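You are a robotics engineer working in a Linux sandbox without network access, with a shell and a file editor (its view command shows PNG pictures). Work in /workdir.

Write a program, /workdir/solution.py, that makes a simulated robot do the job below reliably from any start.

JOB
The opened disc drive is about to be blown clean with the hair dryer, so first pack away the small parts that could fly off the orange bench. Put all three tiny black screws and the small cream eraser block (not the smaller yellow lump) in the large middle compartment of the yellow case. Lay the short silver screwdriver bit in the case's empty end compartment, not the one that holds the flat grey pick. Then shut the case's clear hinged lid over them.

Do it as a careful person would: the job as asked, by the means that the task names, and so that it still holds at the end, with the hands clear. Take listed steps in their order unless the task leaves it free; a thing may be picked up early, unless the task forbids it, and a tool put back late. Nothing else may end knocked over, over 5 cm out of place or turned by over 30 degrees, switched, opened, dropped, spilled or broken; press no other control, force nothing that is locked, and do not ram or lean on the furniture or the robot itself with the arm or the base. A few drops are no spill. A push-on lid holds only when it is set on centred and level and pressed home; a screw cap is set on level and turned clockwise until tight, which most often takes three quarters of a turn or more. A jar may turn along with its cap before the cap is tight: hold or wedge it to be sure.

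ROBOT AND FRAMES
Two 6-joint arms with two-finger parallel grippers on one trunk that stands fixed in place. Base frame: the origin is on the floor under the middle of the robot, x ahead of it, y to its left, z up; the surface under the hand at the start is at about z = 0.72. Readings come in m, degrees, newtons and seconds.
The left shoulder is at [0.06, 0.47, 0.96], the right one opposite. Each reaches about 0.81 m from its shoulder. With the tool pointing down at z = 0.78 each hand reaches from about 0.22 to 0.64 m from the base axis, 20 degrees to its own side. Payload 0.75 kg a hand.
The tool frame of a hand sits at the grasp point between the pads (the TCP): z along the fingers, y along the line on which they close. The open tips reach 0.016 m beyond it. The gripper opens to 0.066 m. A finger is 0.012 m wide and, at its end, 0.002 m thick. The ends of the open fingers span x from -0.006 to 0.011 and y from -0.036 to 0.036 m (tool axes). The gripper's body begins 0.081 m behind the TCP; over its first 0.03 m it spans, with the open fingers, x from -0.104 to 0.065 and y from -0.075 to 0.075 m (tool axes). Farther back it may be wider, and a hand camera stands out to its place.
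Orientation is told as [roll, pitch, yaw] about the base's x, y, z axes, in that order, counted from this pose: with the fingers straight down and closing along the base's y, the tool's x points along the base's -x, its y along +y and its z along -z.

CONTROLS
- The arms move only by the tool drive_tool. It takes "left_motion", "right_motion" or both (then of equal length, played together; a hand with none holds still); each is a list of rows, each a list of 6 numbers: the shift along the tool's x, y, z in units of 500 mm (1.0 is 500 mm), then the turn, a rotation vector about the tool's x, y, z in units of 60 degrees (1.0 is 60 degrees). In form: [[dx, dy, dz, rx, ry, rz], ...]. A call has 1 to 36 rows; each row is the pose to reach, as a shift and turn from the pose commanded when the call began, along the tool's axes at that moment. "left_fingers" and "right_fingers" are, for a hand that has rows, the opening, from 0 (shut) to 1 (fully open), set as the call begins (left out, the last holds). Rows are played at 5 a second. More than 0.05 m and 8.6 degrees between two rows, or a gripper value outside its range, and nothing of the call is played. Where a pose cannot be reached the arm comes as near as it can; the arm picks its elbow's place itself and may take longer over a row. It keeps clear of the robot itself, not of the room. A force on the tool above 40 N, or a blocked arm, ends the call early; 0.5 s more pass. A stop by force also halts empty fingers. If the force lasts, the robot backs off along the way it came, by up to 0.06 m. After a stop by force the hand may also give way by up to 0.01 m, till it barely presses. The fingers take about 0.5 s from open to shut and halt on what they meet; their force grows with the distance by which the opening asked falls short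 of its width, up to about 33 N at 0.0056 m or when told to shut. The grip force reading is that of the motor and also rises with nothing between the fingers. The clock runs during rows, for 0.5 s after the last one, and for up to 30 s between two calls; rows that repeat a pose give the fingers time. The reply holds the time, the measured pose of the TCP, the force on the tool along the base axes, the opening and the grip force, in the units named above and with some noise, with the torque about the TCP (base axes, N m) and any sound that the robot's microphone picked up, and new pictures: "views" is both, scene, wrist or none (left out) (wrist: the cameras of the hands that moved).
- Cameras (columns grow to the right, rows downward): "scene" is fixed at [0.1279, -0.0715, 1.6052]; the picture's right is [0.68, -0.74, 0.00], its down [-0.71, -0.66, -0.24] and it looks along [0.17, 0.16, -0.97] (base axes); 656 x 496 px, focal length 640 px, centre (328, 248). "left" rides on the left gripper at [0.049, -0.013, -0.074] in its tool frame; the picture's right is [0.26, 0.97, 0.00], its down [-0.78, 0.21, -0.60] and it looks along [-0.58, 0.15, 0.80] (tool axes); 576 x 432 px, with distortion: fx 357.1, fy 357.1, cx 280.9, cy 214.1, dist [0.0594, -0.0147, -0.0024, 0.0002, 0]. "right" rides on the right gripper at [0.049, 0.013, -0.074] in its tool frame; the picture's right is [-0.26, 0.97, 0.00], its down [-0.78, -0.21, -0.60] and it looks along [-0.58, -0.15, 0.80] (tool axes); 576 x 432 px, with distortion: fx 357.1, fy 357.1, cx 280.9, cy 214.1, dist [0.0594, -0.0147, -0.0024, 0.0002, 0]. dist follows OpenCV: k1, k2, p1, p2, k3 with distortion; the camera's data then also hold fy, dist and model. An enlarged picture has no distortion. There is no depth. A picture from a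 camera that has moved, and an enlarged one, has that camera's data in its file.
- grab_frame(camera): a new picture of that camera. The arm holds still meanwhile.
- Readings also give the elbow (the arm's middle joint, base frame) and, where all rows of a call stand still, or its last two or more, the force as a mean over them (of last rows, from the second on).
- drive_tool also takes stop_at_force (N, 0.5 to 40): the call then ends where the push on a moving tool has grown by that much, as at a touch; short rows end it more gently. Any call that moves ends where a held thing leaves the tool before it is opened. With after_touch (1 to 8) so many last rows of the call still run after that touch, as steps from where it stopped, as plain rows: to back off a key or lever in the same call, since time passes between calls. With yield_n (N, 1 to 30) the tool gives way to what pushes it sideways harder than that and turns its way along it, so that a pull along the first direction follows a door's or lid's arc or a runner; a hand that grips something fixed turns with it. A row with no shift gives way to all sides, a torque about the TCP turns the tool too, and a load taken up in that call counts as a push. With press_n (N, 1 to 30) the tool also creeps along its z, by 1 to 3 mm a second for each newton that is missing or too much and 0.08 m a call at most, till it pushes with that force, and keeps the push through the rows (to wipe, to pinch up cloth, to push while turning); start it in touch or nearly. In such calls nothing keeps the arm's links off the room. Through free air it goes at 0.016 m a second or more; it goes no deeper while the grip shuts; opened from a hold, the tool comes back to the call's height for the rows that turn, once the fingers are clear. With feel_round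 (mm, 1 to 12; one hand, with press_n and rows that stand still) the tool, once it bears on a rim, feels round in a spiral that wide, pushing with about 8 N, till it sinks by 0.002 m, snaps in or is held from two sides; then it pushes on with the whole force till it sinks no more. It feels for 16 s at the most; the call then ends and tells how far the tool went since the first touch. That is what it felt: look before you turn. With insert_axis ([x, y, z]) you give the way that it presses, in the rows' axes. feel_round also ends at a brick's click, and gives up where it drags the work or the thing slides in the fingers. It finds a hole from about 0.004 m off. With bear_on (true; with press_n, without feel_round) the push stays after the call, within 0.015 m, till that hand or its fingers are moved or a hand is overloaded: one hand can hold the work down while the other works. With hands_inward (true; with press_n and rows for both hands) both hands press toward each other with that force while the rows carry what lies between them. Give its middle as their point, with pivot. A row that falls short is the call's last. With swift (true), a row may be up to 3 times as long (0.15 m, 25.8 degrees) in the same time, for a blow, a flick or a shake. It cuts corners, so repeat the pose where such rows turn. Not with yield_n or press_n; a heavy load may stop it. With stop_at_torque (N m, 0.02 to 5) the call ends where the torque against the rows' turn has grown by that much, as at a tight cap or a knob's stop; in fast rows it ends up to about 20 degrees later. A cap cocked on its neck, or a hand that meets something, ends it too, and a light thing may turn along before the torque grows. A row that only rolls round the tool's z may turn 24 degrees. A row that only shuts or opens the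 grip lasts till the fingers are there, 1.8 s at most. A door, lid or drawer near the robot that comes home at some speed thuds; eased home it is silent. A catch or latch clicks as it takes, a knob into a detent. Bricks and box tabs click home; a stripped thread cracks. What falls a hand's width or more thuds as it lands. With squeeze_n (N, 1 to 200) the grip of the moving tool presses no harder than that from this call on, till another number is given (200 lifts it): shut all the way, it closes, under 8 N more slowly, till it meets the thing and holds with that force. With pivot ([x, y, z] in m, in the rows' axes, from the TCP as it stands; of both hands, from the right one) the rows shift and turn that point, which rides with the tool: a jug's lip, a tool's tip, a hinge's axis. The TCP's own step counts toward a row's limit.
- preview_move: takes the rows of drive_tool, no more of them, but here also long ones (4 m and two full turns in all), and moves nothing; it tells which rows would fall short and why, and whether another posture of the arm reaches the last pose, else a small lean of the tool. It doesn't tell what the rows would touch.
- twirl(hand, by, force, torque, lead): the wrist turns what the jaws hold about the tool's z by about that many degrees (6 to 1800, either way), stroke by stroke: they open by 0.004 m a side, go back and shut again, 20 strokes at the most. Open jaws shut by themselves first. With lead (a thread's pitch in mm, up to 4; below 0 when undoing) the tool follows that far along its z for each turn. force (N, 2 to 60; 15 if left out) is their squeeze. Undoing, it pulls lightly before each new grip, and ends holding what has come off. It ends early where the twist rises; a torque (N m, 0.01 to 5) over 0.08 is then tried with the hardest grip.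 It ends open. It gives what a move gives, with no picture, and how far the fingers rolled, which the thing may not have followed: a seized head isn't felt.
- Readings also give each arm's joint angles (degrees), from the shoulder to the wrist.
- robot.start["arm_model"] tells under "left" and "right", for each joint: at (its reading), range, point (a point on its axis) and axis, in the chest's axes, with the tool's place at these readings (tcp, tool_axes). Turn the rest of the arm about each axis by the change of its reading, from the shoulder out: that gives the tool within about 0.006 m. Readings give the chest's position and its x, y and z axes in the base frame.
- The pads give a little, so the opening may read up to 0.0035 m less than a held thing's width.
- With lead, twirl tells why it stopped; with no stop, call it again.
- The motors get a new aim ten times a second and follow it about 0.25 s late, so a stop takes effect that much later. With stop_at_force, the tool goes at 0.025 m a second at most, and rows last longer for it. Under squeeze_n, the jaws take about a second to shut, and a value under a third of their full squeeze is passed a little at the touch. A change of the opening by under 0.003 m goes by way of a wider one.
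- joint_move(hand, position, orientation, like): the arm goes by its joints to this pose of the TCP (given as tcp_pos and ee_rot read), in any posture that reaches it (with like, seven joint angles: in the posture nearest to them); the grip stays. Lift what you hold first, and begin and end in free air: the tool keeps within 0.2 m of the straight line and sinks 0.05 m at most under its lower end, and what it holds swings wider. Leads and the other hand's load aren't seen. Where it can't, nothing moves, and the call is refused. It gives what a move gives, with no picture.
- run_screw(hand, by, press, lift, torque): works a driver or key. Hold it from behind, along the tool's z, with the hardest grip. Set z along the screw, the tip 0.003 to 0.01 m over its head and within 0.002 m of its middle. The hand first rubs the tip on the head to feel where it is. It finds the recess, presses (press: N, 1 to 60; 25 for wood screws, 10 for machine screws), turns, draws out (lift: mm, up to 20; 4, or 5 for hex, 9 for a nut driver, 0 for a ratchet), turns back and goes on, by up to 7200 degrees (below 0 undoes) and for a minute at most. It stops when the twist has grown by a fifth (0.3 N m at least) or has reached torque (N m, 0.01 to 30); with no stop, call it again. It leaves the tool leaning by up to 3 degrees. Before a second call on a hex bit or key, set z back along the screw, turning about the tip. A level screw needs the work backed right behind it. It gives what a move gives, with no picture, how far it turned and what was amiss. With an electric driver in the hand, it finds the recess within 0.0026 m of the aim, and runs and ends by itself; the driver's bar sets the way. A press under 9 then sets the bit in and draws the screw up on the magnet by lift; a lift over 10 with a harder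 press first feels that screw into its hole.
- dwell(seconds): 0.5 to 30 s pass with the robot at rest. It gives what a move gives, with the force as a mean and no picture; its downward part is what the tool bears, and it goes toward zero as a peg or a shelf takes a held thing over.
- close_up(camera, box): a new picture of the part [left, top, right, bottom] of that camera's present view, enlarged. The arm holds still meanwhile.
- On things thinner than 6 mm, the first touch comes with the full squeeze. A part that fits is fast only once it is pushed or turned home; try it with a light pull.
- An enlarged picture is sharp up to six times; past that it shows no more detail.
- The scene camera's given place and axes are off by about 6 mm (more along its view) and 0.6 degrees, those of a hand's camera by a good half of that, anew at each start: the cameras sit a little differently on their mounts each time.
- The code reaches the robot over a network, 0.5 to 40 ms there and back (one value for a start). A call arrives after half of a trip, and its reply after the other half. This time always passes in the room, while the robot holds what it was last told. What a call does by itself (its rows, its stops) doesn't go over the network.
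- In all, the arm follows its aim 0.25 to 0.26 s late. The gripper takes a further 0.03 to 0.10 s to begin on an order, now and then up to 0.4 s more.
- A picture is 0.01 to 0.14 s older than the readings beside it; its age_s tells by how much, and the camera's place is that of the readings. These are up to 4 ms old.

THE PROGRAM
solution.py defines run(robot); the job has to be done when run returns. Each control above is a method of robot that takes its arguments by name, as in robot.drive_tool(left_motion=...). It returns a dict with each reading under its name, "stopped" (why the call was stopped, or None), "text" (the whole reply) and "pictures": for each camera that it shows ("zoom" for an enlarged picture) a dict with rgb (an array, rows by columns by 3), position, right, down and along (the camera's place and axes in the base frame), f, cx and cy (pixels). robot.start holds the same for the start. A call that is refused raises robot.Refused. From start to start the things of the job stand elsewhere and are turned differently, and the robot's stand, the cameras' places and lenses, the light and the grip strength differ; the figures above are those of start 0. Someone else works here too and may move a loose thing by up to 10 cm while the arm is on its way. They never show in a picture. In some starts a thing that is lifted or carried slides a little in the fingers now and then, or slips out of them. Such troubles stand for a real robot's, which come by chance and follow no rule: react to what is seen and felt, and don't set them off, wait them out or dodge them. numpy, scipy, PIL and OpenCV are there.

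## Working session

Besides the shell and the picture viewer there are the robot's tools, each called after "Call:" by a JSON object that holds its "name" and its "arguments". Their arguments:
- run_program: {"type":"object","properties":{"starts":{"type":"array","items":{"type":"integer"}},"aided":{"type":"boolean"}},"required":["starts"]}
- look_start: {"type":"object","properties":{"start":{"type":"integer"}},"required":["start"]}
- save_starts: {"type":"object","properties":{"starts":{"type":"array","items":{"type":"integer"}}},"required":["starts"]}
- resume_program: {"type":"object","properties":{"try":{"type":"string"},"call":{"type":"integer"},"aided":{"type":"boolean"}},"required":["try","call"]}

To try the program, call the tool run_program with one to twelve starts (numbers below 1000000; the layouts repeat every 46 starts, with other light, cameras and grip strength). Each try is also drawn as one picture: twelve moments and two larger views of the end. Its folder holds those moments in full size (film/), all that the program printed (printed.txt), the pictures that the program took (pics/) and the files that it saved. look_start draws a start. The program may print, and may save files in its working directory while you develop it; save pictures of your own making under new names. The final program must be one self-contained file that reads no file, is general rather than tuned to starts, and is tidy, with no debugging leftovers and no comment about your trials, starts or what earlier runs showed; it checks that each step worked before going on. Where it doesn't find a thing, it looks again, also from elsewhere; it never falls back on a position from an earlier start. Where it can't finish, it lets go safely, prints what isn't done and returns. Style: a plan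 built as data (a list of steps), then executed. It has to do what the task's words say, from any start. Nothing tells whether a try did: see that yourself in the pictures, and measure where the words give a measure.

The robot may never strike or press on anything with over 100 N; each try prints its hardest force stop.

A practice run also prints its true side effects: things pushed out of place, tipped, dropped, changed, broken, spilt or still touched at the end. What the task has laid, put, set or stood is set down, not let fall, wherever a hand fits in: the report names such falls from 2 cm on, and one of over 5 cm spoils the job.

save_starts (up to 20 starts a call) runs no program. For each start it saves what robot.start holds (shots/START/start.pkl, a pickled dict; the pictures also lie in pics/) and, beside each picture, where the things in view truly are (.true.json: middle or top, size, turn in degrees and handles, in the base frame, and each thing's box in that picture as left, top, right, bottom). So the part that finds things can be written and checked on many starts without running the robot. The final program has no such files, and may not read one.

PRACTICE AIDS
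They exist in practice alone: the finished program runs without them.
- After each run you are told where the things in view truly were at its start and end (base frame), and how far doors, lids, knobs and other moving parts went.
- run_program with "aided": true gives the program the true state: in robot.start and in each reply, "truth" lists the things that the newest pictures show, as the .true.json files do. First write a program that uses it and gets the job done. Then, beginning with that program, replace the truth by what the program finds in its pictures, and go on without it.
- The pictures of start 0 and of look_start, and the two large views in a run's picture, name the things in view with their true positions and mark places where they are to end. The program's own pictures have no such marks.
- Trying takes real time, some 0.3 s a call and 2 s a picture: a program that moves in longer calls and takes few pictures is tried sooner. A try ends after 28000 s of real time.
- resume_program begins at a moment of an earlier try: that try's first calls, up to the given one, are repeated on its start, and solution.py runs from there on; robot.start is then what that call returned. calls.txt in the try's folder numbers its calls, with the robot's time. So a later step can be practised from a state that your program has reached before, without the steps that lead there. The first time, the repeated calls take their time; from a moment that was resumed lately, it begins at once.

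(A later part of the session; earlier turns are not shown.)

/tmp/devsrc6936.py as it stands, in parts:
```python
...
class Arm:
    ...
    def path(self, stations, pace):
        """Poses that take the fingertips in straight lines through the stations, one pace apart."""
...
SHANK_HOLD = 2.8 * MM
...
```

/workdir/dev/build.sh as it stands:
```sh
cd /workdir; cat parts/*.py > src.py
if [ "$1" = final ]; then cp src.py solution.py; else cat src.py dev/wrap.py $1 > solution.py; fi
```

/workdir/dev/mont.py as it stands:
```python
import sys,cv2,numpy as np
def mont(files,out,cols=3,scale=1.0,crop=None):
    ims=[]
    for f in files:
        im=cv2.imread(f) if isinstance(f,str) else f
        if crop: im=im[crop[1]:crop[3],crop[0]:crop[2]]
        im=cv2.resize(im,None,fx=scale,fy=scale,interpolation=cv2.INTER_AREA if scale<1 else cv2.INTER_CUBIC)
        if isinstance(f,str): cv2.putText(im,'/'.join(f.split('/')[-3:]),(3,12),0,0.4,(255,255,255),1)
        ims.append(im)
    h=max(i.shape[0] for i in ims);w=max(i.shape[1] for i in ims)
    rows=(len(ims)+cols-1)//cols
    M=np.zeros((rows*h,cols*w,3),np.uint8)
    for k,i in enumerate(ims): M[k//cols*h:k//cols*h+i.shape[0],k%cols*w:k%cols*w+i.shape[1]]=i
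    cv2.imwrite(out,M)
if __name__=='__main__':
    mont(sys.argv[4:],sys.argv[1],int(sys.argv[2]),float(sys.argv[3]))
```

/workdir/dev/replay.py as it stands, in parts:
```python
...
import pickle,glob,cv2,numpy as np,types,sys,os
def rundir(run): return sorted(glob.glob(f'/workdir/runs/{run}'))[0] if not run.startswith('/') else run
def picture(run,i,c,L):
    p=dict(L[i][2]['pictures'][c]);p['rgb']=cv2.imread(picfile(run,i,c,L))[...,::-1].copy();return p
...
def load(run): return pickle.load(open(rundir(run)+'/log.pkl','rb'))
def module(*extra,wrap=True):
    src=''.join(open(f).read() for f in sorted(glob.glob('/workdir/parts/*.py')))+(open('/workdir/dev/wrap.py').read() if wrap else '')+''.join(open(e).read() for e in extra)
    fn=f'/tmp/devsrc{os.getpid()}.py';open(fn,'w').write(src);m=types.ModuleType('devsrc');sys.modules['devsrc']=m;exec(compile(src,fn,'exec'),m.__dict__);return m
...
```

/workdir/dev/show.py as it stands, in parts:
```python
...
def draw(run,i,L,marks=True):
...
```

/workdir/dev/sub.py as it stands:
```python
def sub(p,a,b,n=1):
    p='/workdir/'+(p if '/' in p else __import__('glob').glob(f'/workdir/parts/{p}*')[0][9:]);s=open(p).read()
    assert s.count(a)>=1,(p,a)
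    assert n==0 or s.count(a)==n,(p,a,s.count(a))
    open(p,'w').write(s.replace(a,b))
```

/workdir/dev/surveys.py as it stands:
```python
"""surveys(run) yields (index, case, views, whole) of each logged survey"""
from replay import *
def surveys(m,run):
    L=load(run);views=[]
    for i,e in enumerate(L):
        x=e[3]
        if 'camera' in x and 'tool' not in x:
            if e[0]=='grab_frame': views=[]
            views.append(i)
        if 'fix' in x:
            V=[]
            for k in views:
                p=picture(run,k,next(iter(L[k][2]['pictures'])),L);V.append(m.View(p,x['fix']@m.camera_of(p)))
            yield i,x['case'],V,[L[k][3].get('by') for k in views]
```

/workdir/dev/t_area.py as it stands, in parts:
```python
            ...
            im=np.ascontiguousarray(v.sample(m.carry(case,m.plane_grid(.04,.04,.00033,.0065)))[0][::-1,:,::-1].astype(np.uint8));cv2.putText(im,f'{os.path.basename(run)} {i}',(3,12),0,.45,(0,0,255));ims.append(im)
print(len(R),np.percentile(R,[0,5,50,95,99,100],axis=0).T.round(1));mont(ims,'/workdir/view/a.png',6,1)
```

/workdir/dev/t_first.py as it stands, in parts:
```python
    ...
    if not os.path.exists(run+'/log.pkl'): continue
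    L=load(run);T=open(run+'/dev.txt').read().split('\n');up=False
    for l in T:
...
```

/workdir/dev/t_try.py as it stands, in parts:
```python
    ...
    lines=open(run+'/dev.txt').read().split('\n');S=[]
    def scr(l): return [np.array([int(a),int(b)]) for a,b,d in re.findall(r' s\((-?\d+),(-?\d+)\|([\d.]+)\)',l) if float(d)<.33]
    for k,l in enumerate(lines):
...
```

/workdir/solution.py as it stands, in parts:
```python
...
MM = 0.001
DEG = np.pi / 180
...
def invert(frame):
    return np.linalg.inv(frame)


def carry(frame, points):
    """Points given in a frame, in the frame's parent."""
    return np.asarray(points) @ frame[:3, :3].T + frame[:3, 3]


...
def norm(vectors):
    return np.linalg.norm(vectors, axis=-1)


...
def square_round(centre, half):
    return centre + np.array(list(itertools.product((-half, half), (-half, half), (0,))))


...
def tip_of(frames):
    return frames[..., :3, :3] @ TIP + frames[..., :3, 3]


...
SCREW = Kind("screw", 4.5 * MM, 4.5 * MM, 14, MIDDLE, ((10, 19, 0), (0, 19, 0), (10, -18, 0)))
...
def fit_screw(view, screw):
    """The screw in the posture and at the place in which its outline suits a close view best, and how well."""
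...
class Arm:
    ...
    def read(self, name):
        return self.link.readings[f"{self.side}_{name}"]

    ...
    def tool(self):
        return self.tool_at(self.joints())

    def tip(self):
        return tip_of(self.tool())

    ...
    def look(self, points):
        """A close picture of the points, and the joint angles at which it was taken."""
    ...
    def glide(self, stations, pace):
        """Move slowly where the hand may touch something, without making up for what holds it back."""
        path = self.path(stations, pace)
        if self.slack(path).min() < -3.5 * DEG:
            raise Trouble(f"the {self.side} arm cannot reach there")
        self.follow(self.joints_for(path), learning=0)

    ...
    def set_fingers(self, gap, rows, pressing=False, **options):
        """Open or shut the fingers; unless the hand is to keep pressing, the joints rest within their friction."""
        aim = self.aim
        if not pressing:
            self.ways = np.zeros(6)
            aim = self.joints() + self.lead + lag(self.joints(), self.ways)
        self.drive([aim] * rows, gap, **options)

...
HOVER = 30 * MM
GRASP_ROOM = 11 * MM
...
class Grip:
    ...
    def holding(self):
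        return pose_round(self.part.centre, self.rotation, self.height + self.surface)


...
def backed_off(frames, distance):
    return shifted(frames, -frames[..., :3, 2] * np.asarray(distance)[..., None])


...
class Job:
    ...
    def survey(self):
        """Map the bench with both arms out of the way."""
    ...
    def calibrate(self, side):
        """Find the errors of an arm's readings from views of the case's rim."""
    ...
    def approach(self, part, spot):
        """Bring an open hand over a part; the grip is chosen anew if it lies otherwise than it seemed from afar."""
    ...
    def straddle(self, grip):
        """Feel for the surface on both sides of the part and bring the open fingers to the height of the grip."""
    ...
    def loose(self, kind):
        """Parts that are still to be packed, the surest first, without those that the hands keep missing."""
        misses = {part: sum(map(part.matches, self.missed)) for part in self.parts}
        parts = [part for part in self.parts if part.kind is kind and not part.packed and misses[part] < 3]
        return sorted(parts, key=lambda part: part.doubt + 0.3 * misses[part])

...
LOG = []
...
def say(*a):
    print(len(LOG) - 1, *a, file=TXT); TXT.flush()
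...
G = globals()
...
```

```bash
cd /workdir && cat > dev/g6.py <<'E'

def trial(robot):
    job = Job(robot); job.survey(); job.calibrate('left'); job.calibrate('right')
    rng = np.random.default_rng(int(abs(job.room.case[0, 3]) * 1e5))
    part = None; used = []
    for n in range(130):
        if len(LOG) > 1500: break
        try:
            if part is None:
                if n: job.survey()
                ps = [p for p in job.loose(SCREW) if p.doubt < .35 and not p.in_case and not any(norm(p.centre - u) < 12 * MM for u in used)]
                if not ps: break
                part = ps[0]
            job.tried = job.tried[-1:] if rng.random() < .7 else []
            G['SHANK_HOLD'] = h = (2.0, 2.8, 3.8)[n % 3] * MM
            try: grip = job.approach(part, SCREW.spots[0])
            except Trouble: job.missed.append(part); raise
            arm = grip.arm; part = grip.part
            if not part.upright: used.append(part.centre); part = None; continue
            job.straddle(grip)
            floor = tip_of(grip.holding())[2] - grip.height
            v, _ = arm.look(square_round(part.centre, 14 * MM)); k = len(LOG) - 1
            s2, like = fit_screw(v, part); off = carry(invert(arm.tool()), s2.centre) / MM
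            z0 = (arm.tip()[2] - floor) / MM; why = ''
            try: arm.set_fingers(0, 6, False, squeeze_n=14)
            except Trouble as t: why = str(t)[45:80]
            ok = arm.read('finger_gap') > .5 * MM and not why
            say('TRY', k, 'ok' if ok else 'FAIL', *np.round([h / MM, grip.pitch / DEG, z0, (arm.tip()[2] - floor) / MM, arm.read('finger_gap') / MM, arm.read('finger_force'), *off, like, *(part.centre[:2] / MM)], 1), arm.side, why)
            arm.set_fingers(grip.width + GRASP_ROOM, 2, True, squeeze_n=200)
            arm.glide([backed_off(grip.holding(), HOVER)], 10 * MM)
            if not ok: part = None
        except Trouble:
            part = None
E
bash dev/build.sh dev/g6.py && python -c "import ast;ast.parse(open('solution.py').read())"
```

```text
(no output)
```

Call:
{"name": "run_program", "arguments": {"starts": [70,71,73,76,77,72], "aided": true}}

```text
start 70: the program ran to its end; ended at 631 s after 410 calls; force stops 0; side effects: none; picture: runs/026_start70/film.png
truly, at the start (base frame, m): laptop screw middle [0.363, 0.118, 0.723], turned 15.0 degrees; screw case middle well top [0.425, -0.122, 0.723], turned -90.0 degrees; laptop screw middle [0.481, 0.079, 0.723], turned -139.0 degrees; eraser middle [0.484, -0.029, 0.723], turned 146.0 degrees; driver bit middle [0.412, 0.088, 0.723], turned -157.0 degrees; screw case near well top [0.383, -0.122, 0.723], turned -90.0 degrees; clear case lid middle [0.43, -0.176, 0.774], turned to 110.0 degrees (shut 0.0, open 180.0); screw case middle [0.43, -0.12, 0.729], turned -90.0 degrees; prying pick middle [0.474, -0.105, 0.724], turned -90.0 degrees; hair dryer cord middle [0.543, -0.303, 0.726]; mains tester middle [0.673, -0.261, 0.727], turned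 5.0 degrees; flat screwdriver middle [0.715, -0.271, 0.729], turned 12.0 degrees; test lead middle [0.557, 0.275, 0.73]; near memory clip middle [0.667, -0.088, 0.748], turned to 0.0 degrees (shut 0.0, open 4.0); red meter plug middle [0.601, 0.266, 0.758], turned -102.0 degrees; network plug middle [0.553, 0.306, 0.724], turned -137.0 degrees
truly, at the end (base frame, m): laptop screw middle [0.404, 0.137, 0.722], turned 12.0 degrees; screw case middle well top [0.425, -0.122, 0.723], turned -90.0 degrees; laptop screw middle [0.487, 0.082, 0.723], turned -145.0 degrees; eraser middle [0.484, -0.029, 0.723], turned 146.0 degrees; driver bit middle [0.412, 0.088, 0.723], turned -157.0 degrees; screw case near well top [0.383, -0.122, 0.723], turned -90.0 degrees; clear case lid middle [0.43, -0.176, 0.774], turned to 110.0 degrees (shut 0.0, open 180.0); hair dryer cord middle [0.543, -0.303, 0.726]; network plug middle [0.553, 0.306, 0.724], turned -137.0 degrees; phone plug middle [0.57, 0.468, 0.726], turned 98.0 degrees; test lead middle [0.557, 0.275, 0.73]; screw case middle [0.43, -0.12, 0.729], turned -90.0 degrees; white network cable middle [0.597, 0.432, 0.736]; white usb lead middle [0.601, 0.429, 0.734]; black meter plug middle [0.618, 0.346, 0.758], turned -102.0 degrees; charger cable middle [0.601, 0.479, 0.726]
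truly, parts that move: clear case lid turns from 0 (shut) to 180 (open) degrees: 110 at the start, 110 to 110 on the way, 110 at the end; near memory clip turns from 0 (shut) to 4 (open) degrees: 0 at the start, 0 to 0 on the way, 0 at the end; black laptop lid turns from 0 (shut) to 125 (open) degrees: -0 at the start, -0 to -0 on the way, -0 at the end; far memory clip turns from 0 (shut) to 4 (open) degrees: 0 at the start, 0 to 0 on the way, 0 at the end; laser sled slides from 0 (shut) to 16 (open) mm: 0 at the start, 0 to 0 on the way, 0 at the end; zero knob turns from -90 (shut) to 90 (open) degrees: -0 at the start, -0 to -0 on the way, -0 at the end; range dial turns from 0 (shut) to 330 (open) degrees: -0 at the start, -0 to -0 on the way, -0 at the end

start 71: the program ran to its end; ended at 2391 s after 1503 calls; force stops 0; side effects: none; picture: runs/026_start71/film.png
truly, at the start (base frame, m): laptop screw middle [0.314, 0.16, 0.723], turned 147.0 degrees; screw case middle well top [0.457, 0.002, 0.723], turned -45.0 degrees; eraser middle [0.367, 0.139, 0.723], turned 32.0 degrees; driver bit middle [0.367, -0.08, 0.723], turned -175.0 degrees; screw case near well top [0.428, -0.027, 0.723], turned -45.0 degrees; clear case lid middle [0.499, -0.033, 0.774], turned to 110.0 degrees (shut 0.0, open 180.0); screw case middle [0.46, 0.007, 0.729], turned -45.0 degrees; prying pick middle [0.48, 0.048, 0.724], turned -45.0 degrees; red meter plug middle [0.307, 0.401, 0.758], turned -57.0 degrees; test lead middle [0.27, 0.377, 0.73]; near memory clip middle [0.604, 0.198, 0.748], turned to 0.0 degrees (shut 0.0, open 4.0); zero knob middle [0.351, 0.433, 0.755], turned to -0.0 degrees (shut -90.0, open 90.0); network plug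 middle [0.245, 0.395, 0.724], turned -92.0 degrees; laser sled middle [0.565, 0.333, 0.76], slid to 0.0 (shut 0.0, open 0.016); range dial middle [0.307, 0.452, 0.756], turned to -0.0 degrees (shut 0.0, open 330.0); memory module middle [0.623, 0.227, 0.746], turned -40.0 degrees
truly, at the end (base frame, m): laptop screw middle [0.314, 0.16, 0.723], turned 147.0 degrees; laptop screw middle [0.345, -0.019, 0.723], turned 123.0 degrees; eraser middle [0.367, 0.139, 0.723], turned 32.0 degrees; driver bit middle [0.367, -0.08, 0.723], turned -175.0 degrees; screw case near well top [0.428, -0.027, 0.723], turned -45.0 degrees; clear case lid middle [0.499, -0.033, 0.774], turned to 110.0 degrees (shut 0.0, open 180.0); screw case middle [0.46, 0.007, 0.729], turned -45.0 degrees; prying pick middle [0.48, 0.048, 0.724], turned -45.0 degrees; hair dryer cord middle [0.669, -0.042, 0.726]; near memory clip middle [0.604, 0.198, 0.748], turned to 0.0 degrees (shut 0.0, open 4.0); black laptop lid middle [0.611, 0.23, 0.723], turned to -0.0 degrees (shut 0.0, open 125.0); opened laptop middle [0.612, 0.231, 0.74], turned -40.0 degrees; memory module middle [0.623, 0.227, 0.746], turned -40.0 degrees; mains tester middle [0.731, 0.079, 0.727], turned 50.0 degrees; flat screwdriver middle [0.768, 0.102, 0.729], turned 57.0 degrees; test lead middle [0.27, 0.377, 0.73]
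truly, parts that move: clear case lid turns from 0 (shut) to 180 (open) degrees: 110 at the start, 110 to 110 on the way, 110 at the end; near memory clip turns from 0 (shut) to 4 (open) degrees: 0 at the start, 0 to 0 on the way, 0 at the end; zero knob turns from -90 (shut) to 90 (open) degrees: -0 at the start, -0 to -0 on the way, -0 at the end; laser sled slides from 0 (shut) to 16 (open) mm: 0 at the start, 0 to 0 on the way, 0 at the end; range dial turns from 0 (shut) to 330 (open) degrees: -0 at the start, -0 to -0 on the way, -0 at the end; black laptop lid turns from 0 (shut) to 125 (open) degrees: -0 at the start, -0 to -0 on the way, -0 at the end; far memory clip turns from 0 (shut) to 4 (open) degrees: 0 at the start, 0 to 0 on the way, 0 at the end

start 73: the program ran to its end; ended at 2271 s after 1504 calls; force stops 0; side effects: none; picture: runs/026_start73/film.png
truly, at the start (base frame, m): laptop screw middle [0.378, 0.147, 0.723], turned -104.0 degrees; screw case middle well top [0.422, 0.038, 0.723], turned -45.0 degrees; eraser middle [0.352, 0.177, 0.723], turned 162.0 degrees; driver bit middle [0.339, -0.054, 0.723], turned 96.0 degrees; screw case near well top [0.392, 0.008, 0.723], turned -45.0 degrees; clear case lid middle [0.464, 0.003, 0.774], turned to 110.0 degrees (shut 0.0, open 180.0); screw case middle [0.424, 0.042, 0.729], turned -45.0 degrees; prying pick middle [0.445, 0.084, 0.724], turned -45.0 degrees; near memory clip middle [0.569, 0.233, 0.748], turned to 0.0 degrees (shut 0.0, open 4.0); hair dryer cord middle [0.634, -0.007, 0.726]; memory module middle [0.588, 0.262, 0.746], turned -40.0 degrees; opened laptop middle [0.576, 0.266, 0.74], turned -40.0 degrees; black laptop lid middle [0.576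, 0.266, 0.723], turned to -0.0 degrees (shut 0.0, open 125.0); drive spindle middle [0.567, 0.36, 0.76], turned to -0.0 degrees (shut 0.0, open 360.0); disc drive middle [0.568, 0.358, 0.758], turned -56.0 degrees; disc tray middle [0.557, 0.374, 0.756], slid to 0.0 (shut 0.0, open 0.095)
truly, at the end (base frame, m): laptop screw middle [0.373, 0.137, 0.723], turned -119.0 degrees; screw case middle well top [0.422, 0.038, 0.723], turned -45.0 degrees; eraser middle [0.352, 0.177, 0.723], turned 162.0 degrees; driver bit middle [0.339, -0.054, 0.723], turned 96.0 degrees; screw case near well top [0.392, 0.008, 0.723], turned -45.0 degrees; clear case lid middle [0.464, 0.003, 0.774], turned to 110.0 degrees (shut 0.0, open 180.0); prying pick middle [0.445, 0.084, 0.724], turned -45.0 degrees; screw case middle [0.424, 0.042, 0.729], turned -45.0 degrees; near memory clip middle [0.569, 0.233, 0.748], turned to 0.0 degrees (shut 0.0, open 4.0); black laptop lid middle [0.576, 0.266, 0.723], turned to -0.0 degrees (shut 0.0, open 125.0); opened laptop middle [0.576, 0.266, 0.74], turned -40.0 degrees; memory module middle [0.588, 0.262, 0.746], turned -40.0 degrees; laser sled middle [0.53, 0.368, 0.76], slid to 0.0 (shut 0.0, open 0.016); far memory clip middle [0.614, 0.286, 0.748], turned to 0.0 degrees (shut 0.0, open 4.0); disc drive middle [0.568, 0.358, 0.758], turned -56.0 degrees; drive spindle middle [0.567, 0.36, 0.76], turned to -0.0 degrees (shut 0.0, open 360.0)
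truly, parts that move: clear case lid turns from 0 (shut) to 180 (open) degrees: 110 at the start, 110 to 110 on the way, 110 at the end; near memory clip turns from 0 (shut) to 4 (open) degrees: 0 at the start, 0 to 0 on the way, 0 at the end; black laptop lid turns from 0 (shut) to 125 (open) degrees: -0 at the start, -0 to -0 on the way, -0 at the end; drive spindle turns from 0 (shut) to 360 (open) degrees: -0 at the start, -0 to -0 on the way, -0 at the end; disc tray slides from 0 (shut) to 95 (open) mm: 0 at the start, 0 to 0 on the way, 0 at the end; zero knob turns from -90 (shut) to 90 (open) degrees: -0 at the start, -0 to -0 on the way, -0 at the end; range dial turns from 0 (shut) to 330 (open) degrees: -0 at the start, -0 to -0 on the way, -0 at the end; far memory clip turns from 0 (shut) to 4 (open) degrees: 0 at the start, 0 to 0 on the way, 0 at the end

start 76: the program ran to its end; ended at 2199 s after 1508 calls; force stops 4, the hardest at 40 N; side effects: none; picture: runs/026_start76/film.png
truly, at the start (base frame, m): laptop screw middle [0.407, 0.122, 0.723], turned -176.0 degrees; screw case middle well top [0.475, -0.072, 0.723], turned -90.0 degrees; laptop screw middle [0.38, 0.099, 0.723], turned 177.0 degrees; eraser middle [0.425, 0.05, 0.723], turned -171.0 degrees; driver bit middle [0.373, -0.062, 0.723], turned 24.0 degrees; screw case near well top [0.433, -0.072, 0.723], turned -90.0 degrees; clear case lid middle [0.48, -0.126, 0.774], turned to 110.0 degrees (shut 0.0, open 180.0); hair dryer cord middle [0.593, -0.253, 0.726]; screw case middle [0.48, -0.07, 0.729], turned -90.0 degrees; flat screwdriver middle [0.765, -0.221, 0.729], turned 11.0 degrees; mains tester middle [0.722, -0.211, 0.727], turned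 5.0 degrees; prying pick middle [0.524, -0.055, 0.724], turned -90.0 degrees; rosin lump middle [0.692, -0.443, 0.744], turned -90.0 degrees; solder coil middle [0.721, -0.467, 0.746], turned -90.0 degrees; silver laptop lid middle [0.727, -0.461, 0.738], turned to -0.0 degrees (shut 0.0, open 130.0); silver laptop middle [0.727, -0.459, 0.727], turned -89.0 degrees
truly, at the end (base frame, m): laptop screw middle [0.404, 0.123, 0.723], turned 164.0 degrees; screw case middle well top [0.475, -0.072, 0.723], turned -90.0 degrees; laptop screw middle [0.38, 0.099, 0.723], turned 177.0 degrees; laptop screw middle [0.349, -0.28, 0.722], turned -177.0 degrees; eraser middle [0.425, 0.05, 0.723], turned -171.0 degrees; driver bit middle [0.373, -0.062, 0.723], turned 24.0 degrees; screw case near well top [0.433, -0.072, 0.723], turned -90.0 degrees; clear case lid middle [0.48, -0.126, 0.774], turned to 110.0 degrees (shut 0.0, open 180.0); screw case middle [0.48, -0.07, 0.729], turned -90.0 degrees; prying pick middle [0.524, -0.055, 0.724], turned -90.0 degrees; floor fan vanes middle [0.283, -0.664, 0.99], turned to 0.0 degrees (shut 0.0, open 180.0); test lead middle [0.607, 0.325, 0.73]; red meter plug middle [0.651, 0.316, 0.758], turned -102.0 degrees; near memory clip middle [0.717, -0.038, 0.748], turned to 0.0 degrees (shut 0.0, open 4.0); zero knob middle [0.704, 0.308, 0.755], turned to -0.0 degrees (shut -90.0, open 90.0); range dial middle [0.687, 0.352, 0.756], turned to -0.0 degrees (shut 0.0, open 330.0)
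truly, parts that move: clear case lid turns from 0 (shut) to 180 (open) degrees: 110 at the start, 110 to 110 on the way, 110 at the end; silver laptop lid turns from 0 (shut) to 130 (open) degrees: -0 at the start, -0 to -0 on the way, -0 at the end; near memory clip turns from 0 (shut) to 4 (open) degrees: 0 at the start, 0 to 0 on the way, 0 at the end; black laptop lid turns from 0 (shut) to 125 (open) degrees: -0 at the start, -0 to -0 on the way, -0 at the end; far memory clip turns from 0 (shut) to 4 (open) degrees: 0 at the start, 0 to 0 on the way, 0 at the end; laser sled slides from 0 (shut) to 16 (open) mm: 0 at the start, 0 to 0 on the way, 0 at the end; zero knob turns from -90 (shut) to 90 (open) degrees: -0 at the start, -0 to -0 on the way, -0 at the end; range dial turns from 0 (shut) to 330 (open) degrees: -0 at the start, -0 to -0 on the way, -0 at the end

start 77: the program ran to its end; ended at 2367 s after 1510 calls; force stops 0; side effects: none; picture: runs/026_start77/film.png
truly, at the start (base frame, m): screw case middle well top [0.457, 0.002, 0.723], turned -45.0 degrees; laptop screw middle [0.431, -0.115, 0.723], turned 149.0 degrees; eraser middle [0.426, 0.104, 0.723], turned 138.0 degrees; driver bit middle [0.346, 0.13, 0.723], turned -154.0 degrees; screw case near well top [0.428, -0.027, 0.723], turned -45.0 degrees; clear case lid middle [0.499, -0.033, 0.774], turned to 110.0 degrees (shut 0.0, open 180.0); screw case middle [0.46, 0.007, 0.729], turned -45.0 degrees; prying pick middle [0.48, 0.048, 0.724], turned -45.0 degrees; near memory clip middle [0.604, 0.198, 0.748], turned to 0.0 degrees (shut 0.0, open 4.0); laser sled middle [0.565, 0.333, 0.76], slid to 0.0 (shut 0.0, open 0.016); red meter plug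 middle [0.307, 0.401, 0.758], turned -57.0 degrees; memory module middle [0.623, 0.227, 0.746], turned -40.0 degrees; opened laptop middle [0.612, 0.231, 0.74], turned -40.0 degrees; black laptop lid middle [0.611, 0.23, 0.723], turned to -0.0 degrees (shut 0.0, open 125.0); hair dryer cord middle [0.669, -0.042, 0.726]; test lead middle [0.27, 0.377, 0.73]
truly, at the end (base frame, m): screw case middle well top [0.457, 0.002, 0.723], turned -45.0 degrees; laptop screw middle [0.356, 0.168, 0.723], turned 63.0 degrees; eraser middle [0.426, 0.104, 0.723], turned 138.0 degrees; screw case near well top [0.428, -0.027, 0.723], turned -45.0 degrees; clear case lid middle [0.499, -0.033, 0.774], turned to 110.0 degrees (shut 0.0, open 180.0); prying pick middle [0.48, 0.048, 0.724], turned -45.0 degrees; screw case middle [0.46, 0.007, 0.729], turned -45.0 degrees; test lead middle [0.27, 0.377, 0.73]; red meter plug middle [0.307, 0.401, 0.758], turned -57.0 degrees; near memory clip middle [0.604, 0.198, 0.748], turned to 0.0 degrees (shut 0.0, open 4.0); network plug middle [0.245, 0.395, 0.724], turned -92.0 degrees; black laptop lid middle [0.611, 0.23, 0.723], turned to -0.0 degrees (shut 0.0, open 125.0); laser sled middle [0.565, 0.333, 0.76], slid to 0.0 (shut 0.0, open 0.016); opened laptop middle [0.612, 0.231, 0.74], turned -40.0 degrees; memory module middle [0.623, 0.227, 0.746], turned -40.0 degrees; range dial middle [0.307, 0.452, 0.756], turned to -0.0 degrees (shut 0.0, open 330.0)
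truly, parts that move: clear case lid turns from 0 (shut) to 180 (open) degrees: 110 at the start, 110 to 110 on the way, 110 at the end; near memory clip turns from 0 (shut) to 4 (open) degrees: 0 at the start, 0 to 0 on the way, 0 at the end; laser sled slides from 0 (shut) to 16 (open) mm: 0 at the start, 0 to 0 on the way, 0 at the end; black laptop lid turns from 0 (shut) to 125 (open) degrees: -0 at the start, -0 to -0 on the way, -0 at the end; range dial turns from 0 (shut) to 330 (open) degrees: -0 at the start, -0 to -0 on the way, -0 at the end; zero knob turns from -90 (shut) to 90 (open) degrees: -0 at the start, -0 to -0 on the way, -0 at the end; far memory clip turns from 0 (shut) to 4 (open) degrees: 0 at the start, 0 to 0 on the way, 0 at the end; drive spindle turns from 0 (shut) to 360 (open) degrees: -0 at the start, -0 to -0 on the way, -0 at the end

start 72: the program ran to its end; ended at 272 s after 181 calls; force stops 0; side effects: none; picture: runs/026_start72/film.png
truly, at the start (base frame, m): screw case middle well top [0.475, -0.072, 0.723], turned -90.0 degrees; laptop screw middle [0.329, 0.107, 0.723], turned -136.0 degrees; eraser middle [0.499, 0.005, 0.723], turned -111.0 degrees; driver bit middle [0.322, -0.04, 0.723], turned -34.0 degrees; screw case near well top [0.433, -0.072, 0.723], turned -90.0 degrees; clear case lid middle [0.48, -0.126, 0.774], turned to 110.0 degrees (shut 0.0, open 180.0); screw case middle [0.48, -0.07, 0.729], turned -90.0 degrees; prying pick middle [0.524, -0.055, 0.724], turned -90.0 degrees; hair dryer cord middle [0.593, -0.253, 0.726]; mains tester middle [0.722, -0.211, 0.727], turned 5.0 degrees; flat screwdriver middle [0.765, -0.221, 0.729], turned 11.0 degrees; near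 memory clip middle [0.717, -0.038, 0.748], turned to 0.0 degrees (shut 0.0, open 4.0)
truly, at the end (base frame, m): screw case middle well top [0.475, -0.072, 0.723], turned -90.0 degrees; laptop screw middle [0.346, 0.127, 0.722], turned 24.0 degrees; eraser middle [0.499, 0.005, 0.723], turned -111.0 degrees; driver bit middle [0.322, -0.04, 0.723], turned -34.0 degrees; screw case near well top [0.433, -0.072, 0.723], turned -90.0 degrees; clear case lid middle [0.48, -0.126, 0.774], turned to 110.0 degrees (shut 0.0, open 180.0); floor fan vanes middle [0.283, -0.664, 0.99], turned to 0.0 degrees (shut 0.0, open 180.0); network plug middle [0.603, 0.356, 0.724], turned -137.0 degrees; test lead middle [0.607, 0.325, 0.73]; hair dryer cord middle [0.593, -0.253, 0.726]; phone plug middle [0.62, 0.517, 0.726], turned 98.0 degrees; red meter plug middle [0.651, 0.316, 0.758], turned -102.0 degrees; black meter plug middle [0.668, 0.396, 0.758], turned -102.0 degrees; white network cable middle [0.648, 0.482, 0.736]; white usb lead middle [0.651, 0.479, 0.734]
truly, parts that move: clear case lid turns from 0 (shut) to 180 (open) degrees: 110 at the start, 110 to 110 on the way, 110 at the end; near memory clip turns from 0 (shut) to 4 (open) degrees: 0 at the start, 0 to 0 on the way, 0 at the end; black laptop lid turns from 0 (shut) to 125 (open) degrees: -0 at the start, -0 to -0 on the way, -0 at the end; far memory clip turns from 0 (shut) to 4 (open) degrees: 0 at the start, 0 to 0 on the way, 0 at the end; laser sled slides from 0 (shut) to 16 (open) mm: 0 at the start, 0 to 0 on the way, 0 at the end; drive spindle turns from 0 (shut) to 360 (open) degrees: -0 at the start, -0 to -0 on the way, -0 at the end; zero knob turns from -90 (shut) to 90 (open)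 degrees: -0 at the start, -0 to -0 on the way, -0 at the end; range dial turns from 0 (shut) to 330 (open) degrees: -0 at the start, -0 to -0 on the way, -0 at the end
```

```bash
cd /workdir && cat > dev/t_g6.py <<'E'
import sys;sys.path.insert(0,'/workdir/dev')
from replay import *
from mont import mont
import re
R=[];ims=[]
for run in sorted(glob.glob('/workdir/runs/'+sys.argv[1])):
    lines=open(run+'/dev.txt').read().split('\n');L=load(run)
    def scr(l): return [np.array([int(a),int(b)]) for a,b,d in re.findall(r' s\((-?\d+),(-?\d+)\|([\d.]+)\)',l) if float(d)<.6]
    for k,l in enumerate(lines):
        if ' TRY ' in l:
            w=l.split();v=[float(a) for a in w[4:16]];R.append([w[3]=='ok']+v)
            if w[3]!='ok':
                nxt=next((x for x in lines[k:] if ' survey ' in x),'');d=min([round(np.hypot(*(s-v[-2:]))) for s in scr(nxt)],default='lost')
                print(run[-2:],*w[2:],'moved',d)
                im=picture(run,int(w[2]),'zoom',L)['rgb'][...,::-1].copy();cv2.putText(im,f'{run[-2:]} {w[2]}',(4,32),0,1.2,(255,255,255),2);ims.append(im)
    print(run[-2:],sum('TRY' in l for l in lines),[l[:70] for l in lines if 'TROUBLE' in l and 'stopped' not in l][:4])
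R=np.array(R);ok=R[:,0]>0
def by(name,x,edges): print(name,[f'{a:.1f}:{int((~ok[k]).sum())}/{int(k.sum())}' for a,b in zip(edges,edges[1:]) if (k:=(x>=a)&(x<b)).any()])
by('h',R[:,1],[1,2.5,3,5]);by('pitch',abs(R[:,2]),[0,3,8,13,18,60]);by('z0',R[:,3],np.arange(0,9,.5));by('z1',R[:,4],np.arange(0,9,.5));by('x',R[:,7],np.arange(-4,10,1));by('y',abs(R[:,8]),np.arange(0,5,.4))
mont(ims[:24],'/workdir/view/a.png',6,.5)
E
python dev/t_g6.py '026*'
```

```text
70 127 FAIL 3.8 0.0 3.8 4.0 0.0 8.3 3.2 -0.3 17.7 0.9 305.0 -142.0 right moved 7
70 236 FAIL 2.0 35.0 2.4 2.5 0.0 16.8 -1.2 0.2 17.9 0.9 369.9 111.6 right moved 42
70 14 ['60 TROUBLE the screw is not where it was seen', '265 TROUBLE the views of the screw do not agree', '315 TROUBLE the screw is not where it was seen', '340 TROUBLE the views of the screw do not agree']
71 97 []
72 50 FAIL 2.0 25.0 1.4 1.8 0.0 0.8 0.9 -0.6 14.9 0.9 329.2 101.9 right moved 12
72 76 FAIL 2.8 -25.0 2.2 3.3 0.0 1.2 5.5 0.8 16.0 0.7 343.7 109.3 right moved 10
72 149 FAIL 3.8 0.0 4.6 3.8 0.0 3.1 2.8 0.4 19.0 0.9 407.9 117.2 left moved 61
72 5 []
73 134 FAIL 3.8 0.0 4.2 6.1 0.1 0.1 3.4 -0.6 18.0 0.8 364.5 -120.2 right moved 2
73 876 FAIL 2.8 0.0 3.2 2.6 0.0 14.1 3.5 0.3 17.5 0.8 342.1 -104.7 right moved 29
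73 91 []
76 123 FAIL 3.8 5.0 2.8 6.3 0.0 0.0 2.1 0.1 15.9 0.9 340.9 -269.9 right t hand): the force on the tool pass moved 4
76 427 FAIL 2.8 5.0 3.1 5.7 0.0 17.7 2.3 0.7 16.0 0.9 349.3 -277.6 right moved 5
76 713 FAIL 2.0 40.0 1.3 5.1 1.1 16.9 -0.9 0.5 15.0 0.9 399.6 115.6 right t hand): the force on the tool pass moved 1
76 767 FAIL 2.0 40.0 1.4 1.8 0.0 12.1 -0.8 -0.7 15.1 0.9 400.1 115.6 right moved 15
76 843 FAIL 2.8 0.0 4.5 7.5 0.0 8.2 3.2 0.7 17.9 0.9 394.8 129.8 left moved 4
76 1107 FAIL 3.8 0.0 4.4 8.4 0.0 12.1 1.7 0.5 17.8 0.9 394.5 123.2 left hand): the force on the tool passed moved 2
76 1263 FAIL 2.0 0.0 0.8 7.6 1.1 20.4 2.9 -0.1 14.3 0.9 393.7 124.2 left hand): the force on the tool passed moved 3
76 1359 FAIL 3.8 0.0 6.4 7.2 0.0 13.2 4.4 -0.9 19.9 0.9 394.7 121.7 left moved 1
76 88 ['730 TROUBLE the screw is not where it was seen']
77 410 FAIL 3.8 0.0 3.8 6.2 0.0 16.0 3.2 -0.4 16.8 0.8 417.4 -97.5 right moved 7
77 100 []
h ['1.0:5/137', '2.5:4/129', '3.0:7/129']
pitch ['0.0:9/279', '3.0:2/85', '8.0:0/14', '18.0:5/17']
z0 ['0.0:0/3', '0.5:1/6', '1.0:3/31', '1.5:0/42', '2.0:2/87', '2.5:1/62', '3.0:2/59', '3.5:2/53', '4.0:2/31', '4.5:2/19', '5.0:0/1', '6.0:1/1']
z1 ['0.0:0/1', '0.5:0/2', '1.0:0/12', '1.5:2/55', '2.0:0/53', '2.5:2/64', '3.0:1/66', '3.5:1/60', '4.0:1/36', '4.5:0/19', '5.0:1/16', '5.5:1/4', '6.0:3/3', '7.0:1/1', '7.5:2/2', '8.0:1/1']
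x ['-2.0:1/7', '-1.0:2/2', '0.0:1/4', '1.0:1/23', '2.0:4/135', '3.0:5/199', '4.0:1/20', '5.0:1/2', '6.0:0/3']
y ['0.0:5/208', '0.4:9/126', '0.8:2/58', '1.2:0/3']
```

View /workdir/view/a.png

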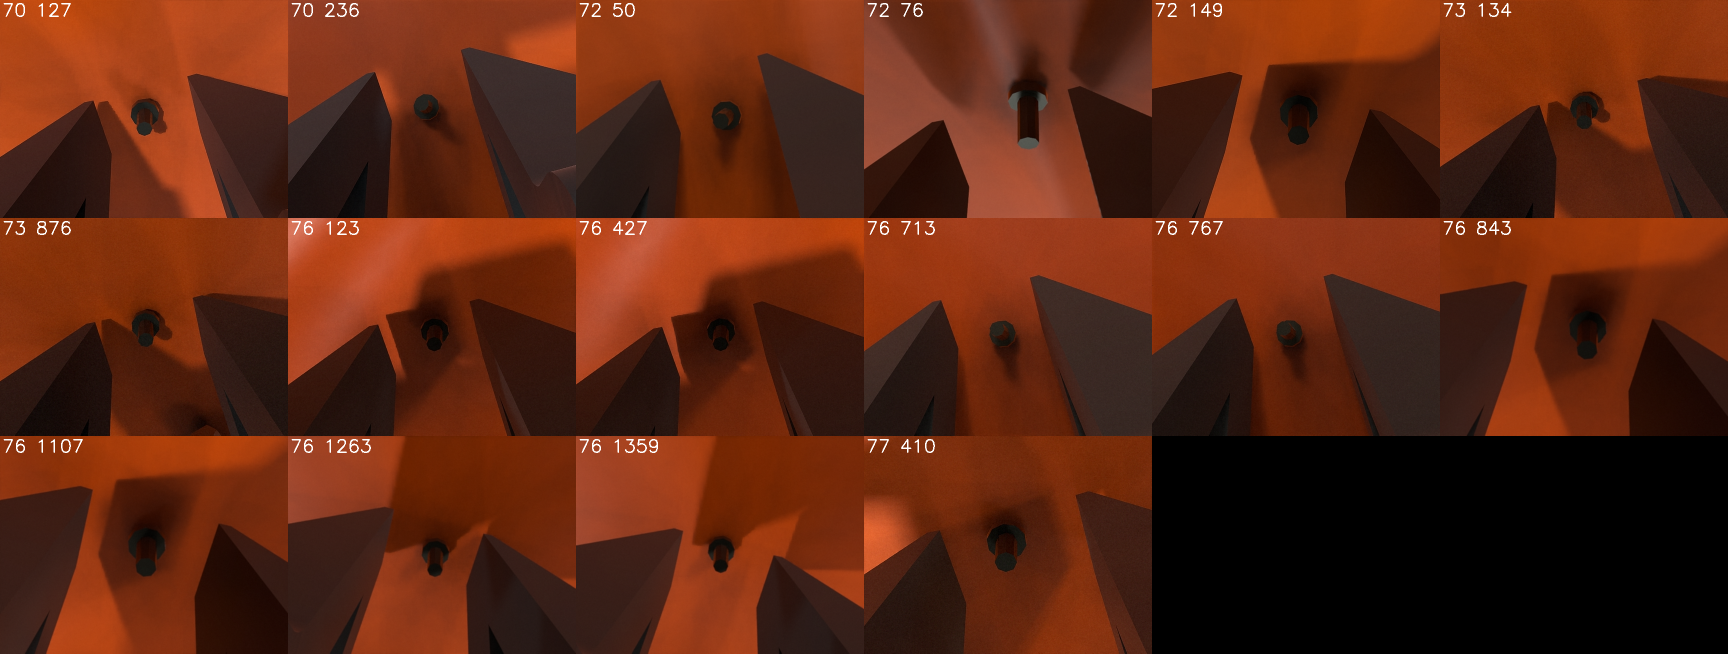

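```bash
cd /workdir && cat > /tmp/e.py <<'E'
import sys;sys.path.insert(0,'/workdir/dev')
from sub import sub
sub('60','''        return np.maximum(least + 0.4 * MM, SHANK_HOLD) if self.part.upright else least
''','''        over_head = SHANK_HOLD + 1.6 * MM * np.abs(np.sin(self.pitch))
        return np.maximum(least + 0.4 * MM, over_head) if self.part.upright else least
''')
E
python /tmp/e.py; sed -n '/^236 \|^237 /,$p' runs/026_start70/dev.txt | cut -c1-170 | head -40; grep -B2 -m1 TROUBLE runs/026_start70/dev.txt | cut -c1-150; cat dev/dbg.py
```

```text
237 TRY 236 FAIL 2.0 35.0 2.4 2.5 0.0 16.8 -1.2 0.2 17.9 0.9 369.9 111.6 right 
254 survey [ 433.43 -128.35] -0.2 lid 110 s(302,-136|0.23) s(487,72|0.19) s(408,129|0.29) b(703,-268|0.21) e(488,-36|0.15) b(417,80|0.03)
254 grip screw [ 302.25 -136.75] right [270.   0.   0.] t 1.3
257   seen screw [ 0.27 -0.57] -5.0  0.87
257 grip screw [ 302.52 -137.32] right [0. 5. 0.] t 1.2
261   seen screw [-0.95 -0.55] 0.0 up 0.78
261 grip screw [ 301.57 -137.87] right [300.   0.   0.] t 1.5
265   seen screw [0.52 0.15] 0.0  0.8
265 TROUBLE the views of the screw do not agree
279 survey [ 433.43 -128.35] -0.2 lid 110 s(302,-136|0.22) s(487,72|0.20) s(408,129|0.29) b(702,-268|0.19) e(488,-36|0.15) b(417,80|0.03)
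279 grip screw [408.25 129.75] left [255.   0.   0.] t 1.2
282   seen screw [-0.62  1.2 ] 0.0  0.88
282 grip screw [407.62 130.95] left [180.   0.   0.] t 1.1
286   seen screw [ 0.23 -0.4 ] 0.0  0.82
300 survey [ 433.42 -128.35] -0.2 lid 110 s(302,-136|0.23) s(487,72|0.19) s(408,129|0.30) e(488,-36|0.15) b(417,80|0.03)
300 grip screw [487.    72.75] right [45. 40.  0.] t 1.4
303   seen screw [0.56 0.92] 0.0 up 0.92
306   touch [1.69 0.9  2.8 ]
309 TRY 308 ok 2.0 40.0 1.7 1.9 3.2 12.3 -1.3 0.1 16.4 0.9 487.6 73.7 right 
311 grip screw [487.56  73.67] right [240. -40.   0.] t 0.9
315 TROUBLE the screw is not where it was seen
329 survey [ 433.43 -128.36] -0.2 lid 110 s(302,-136|0.22) s(486,72|0.20) s(408,129|0.30) e(488,-36|0.15) b(417,80|0.03)
329 grip screw [ 302.04 -136.98] right [240.   0.   0.] t 1.5
332   seen screw [ 0.8  -0.43] -12.1  0.88
332 grip screw [ 302.84 -137.4 ] right [0. 5. 0.] t 1.2
336   seen screw [-1.52 -0.68] 0.0 up 0.78
336 grip screw [ 301.32 -138.08] right [315.   0.   0.] t 1.5
340   seen screw [0.58 0.4 ] 0.0  0.78
340 TROUBLE the views of the screw do not agree
354 survey [ 433.42 -128.36] -0.2 lid 110 s(302,-136|0.22) s(486,72|0.20) s(408,129|0.29) b(703,-268|0.21) e(488,-36|0.15) b(417,80|0.03)
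354 grip screw [486.98  72.34] right [180.  40.   0.] t 1.0
357   seen screw [0.8  0.53] 0.0 up 0.93
360   touch [0.96 0.92 2.99]
365 TRY 364 ok 2.0 40.0 1.6 1.4 1.3 12.8 -1.6 0.8 16.3 0.9 487.8 72.9 right 
367 grip screw [487.78  72.86] right [ 15. -40.   5.] t 1.2
371 TROUBLE the screw is not where it was seen
385 survey [ 433.43 -128.35] -0.2 lid 110 s(302,-136|0.23) s(490,73|0.17) s(408,129|0.29) b(703,-268|0.20) e(488,-36|0.15) b(417,80|0.03)
385 grip screw [ 302.13 -136.88] right [270.   0.   0.] t 1.2
388   seen screw [ 0.41 -0.54] -5.0  0.86
388 grip screw [ 302.53 -137.42] right [0. 5. 0.] t 0.8
54 TRY 53 ok 2.0 40.0 2.3 4.6 1.3 13.4 -1.6 -0.0 16.8 0.9 484.8 71.7 right 
56 grip screw [484.83  71.68] right [225. -40.   0.] t 1.0
60 TROUBLE the screw is not where it was seen
"""dbg.py run:idx:x:y[:half] (x=c for the case) ... rgb, black mask, pale mask"""
import sys;sys.path.insert(0,'/workdir/dev')
from replay import *
from surveys import surveys
from mont import mont
m=module();ims=[];masks=[]
ob=m.Patch.blobs
def blobs(s,mask): masks.append(mask);return ob(s,mask)
m.Patch.blobs=blobs
for a in sys.argv[1:]:
    run,idx,x,y,*h=a.split(':');h=float(h[0])/1000 if h else .04;L=load(run)
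    if 'tool' in L[int(idx)][3]: V=[view(m,run,int(idx),L)];W=V;case=L[int(idx)][3]['case']
    else: case,views=[(c,v) for i,c,v,by in surveys(m,run) if i==int(idx)][0];V=views[3:];W=views[1:2]
    p=m.Patch(W,case,.057,.034,.00025,True) if x=='c' else m.Patch(V,m.on_bench((float(x)/1000,float(y)/1000)),h,h,.0005 if len(V)>1 else .0002)
    rgb=np.zeros(p.grid.shape,np.float32)
    for v in (W if x=='c' else V): r,c=v.sample(p.grid);rgb[c]=r[c]
    masks.clear();print(a,[(q.kind.name,(q.centre*1000).round()[:2],round(float(q.doubt),2)) for q in p.parts()])
    mk=np.stack([masks[0]*255,masks[1]*160,~p.clear*255],-1)
    for im in (rgb[...,::-1],mk): ims.append(cv2.resize(im[::-1].astype(np.uint8),None,fx=390/im.shape[1],fy=390/im.shape[1],interpolation=cv2.INTER_NEAREST))
mont(ims,'/workdir/view/a.png',4,1)
```

```bash
cd /workdir && grep -n "over_head" parts/60_grips.py && cat > /tmp/v.py <<'E'
import sys;sys.path.insert(0,'/workdir/dev')
from show import *
ims=[]
for run,ks in (('026_start70',(257,261,265,60,315,371)),('025_start76',(129,)),('026_start76',(730,))):
    L=load(run);ims+=[draw(run,k,L,False) for k in ks]
mont(ims,'/workdir/view/a.png',4,.75)
E
python /tmp/v.py
```

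```text
38:        over_head = SHANK_HOLD + 1.6 * MM * np.abs(np.sin(self.pitch))
39:        return np.maximum(least + 0.4 * MM, over_head) if self.part.upright else least
```

View /workdir/view/a.png

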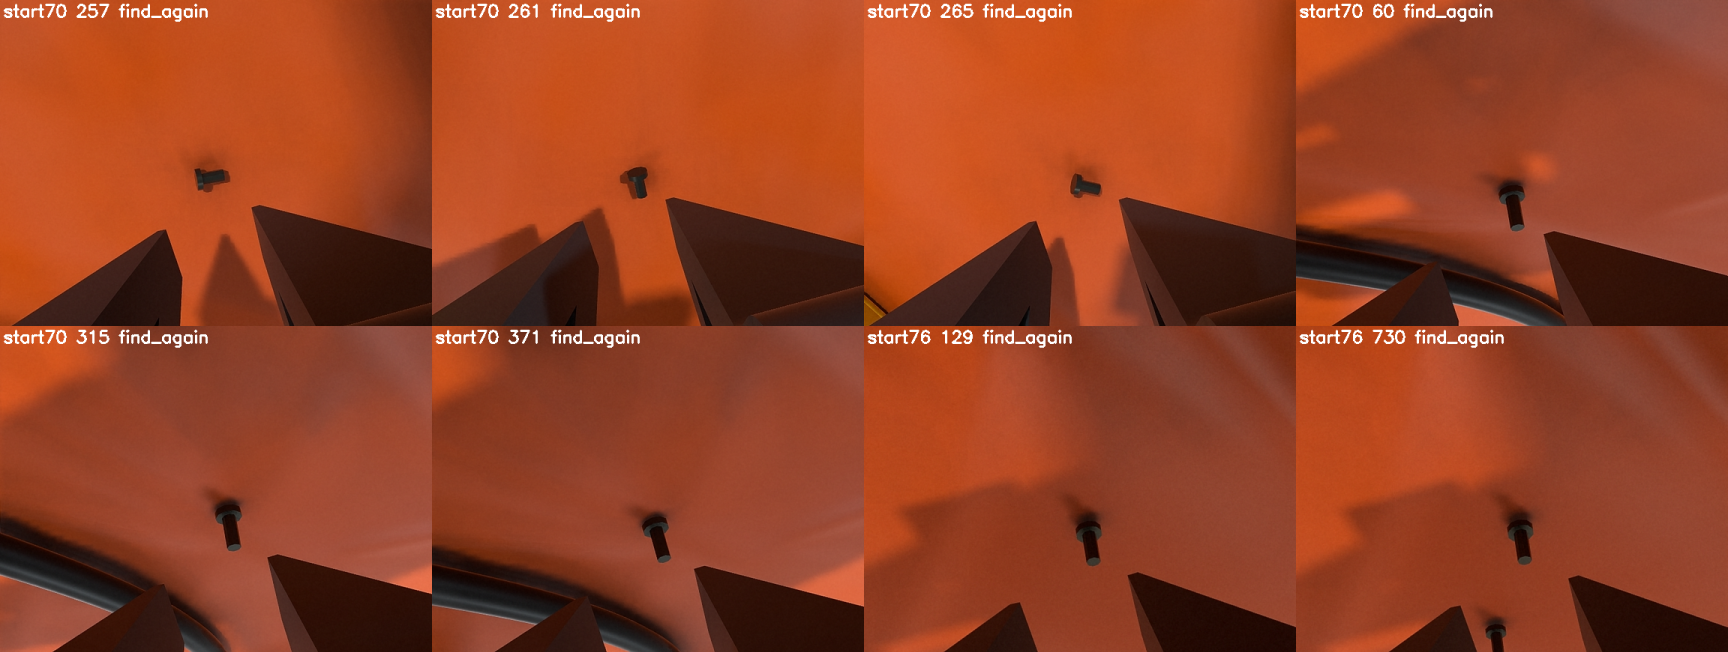

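```bash
cd /workdir && python dev/dbg.py 026_start70:60:485:72:25 026_start70:315:487:73:25 025_start76:129:373:95:25 026_start76:730:400:116:25 | cut -c1-200
```

```text
026_start70:60:485:72:25 []
026_start70:315:487:73:25 []
025_start76:129:373:95:25 []
026_start76:730:400:116:25 [('screw', array([376.,  99.]), 0.18)]
```

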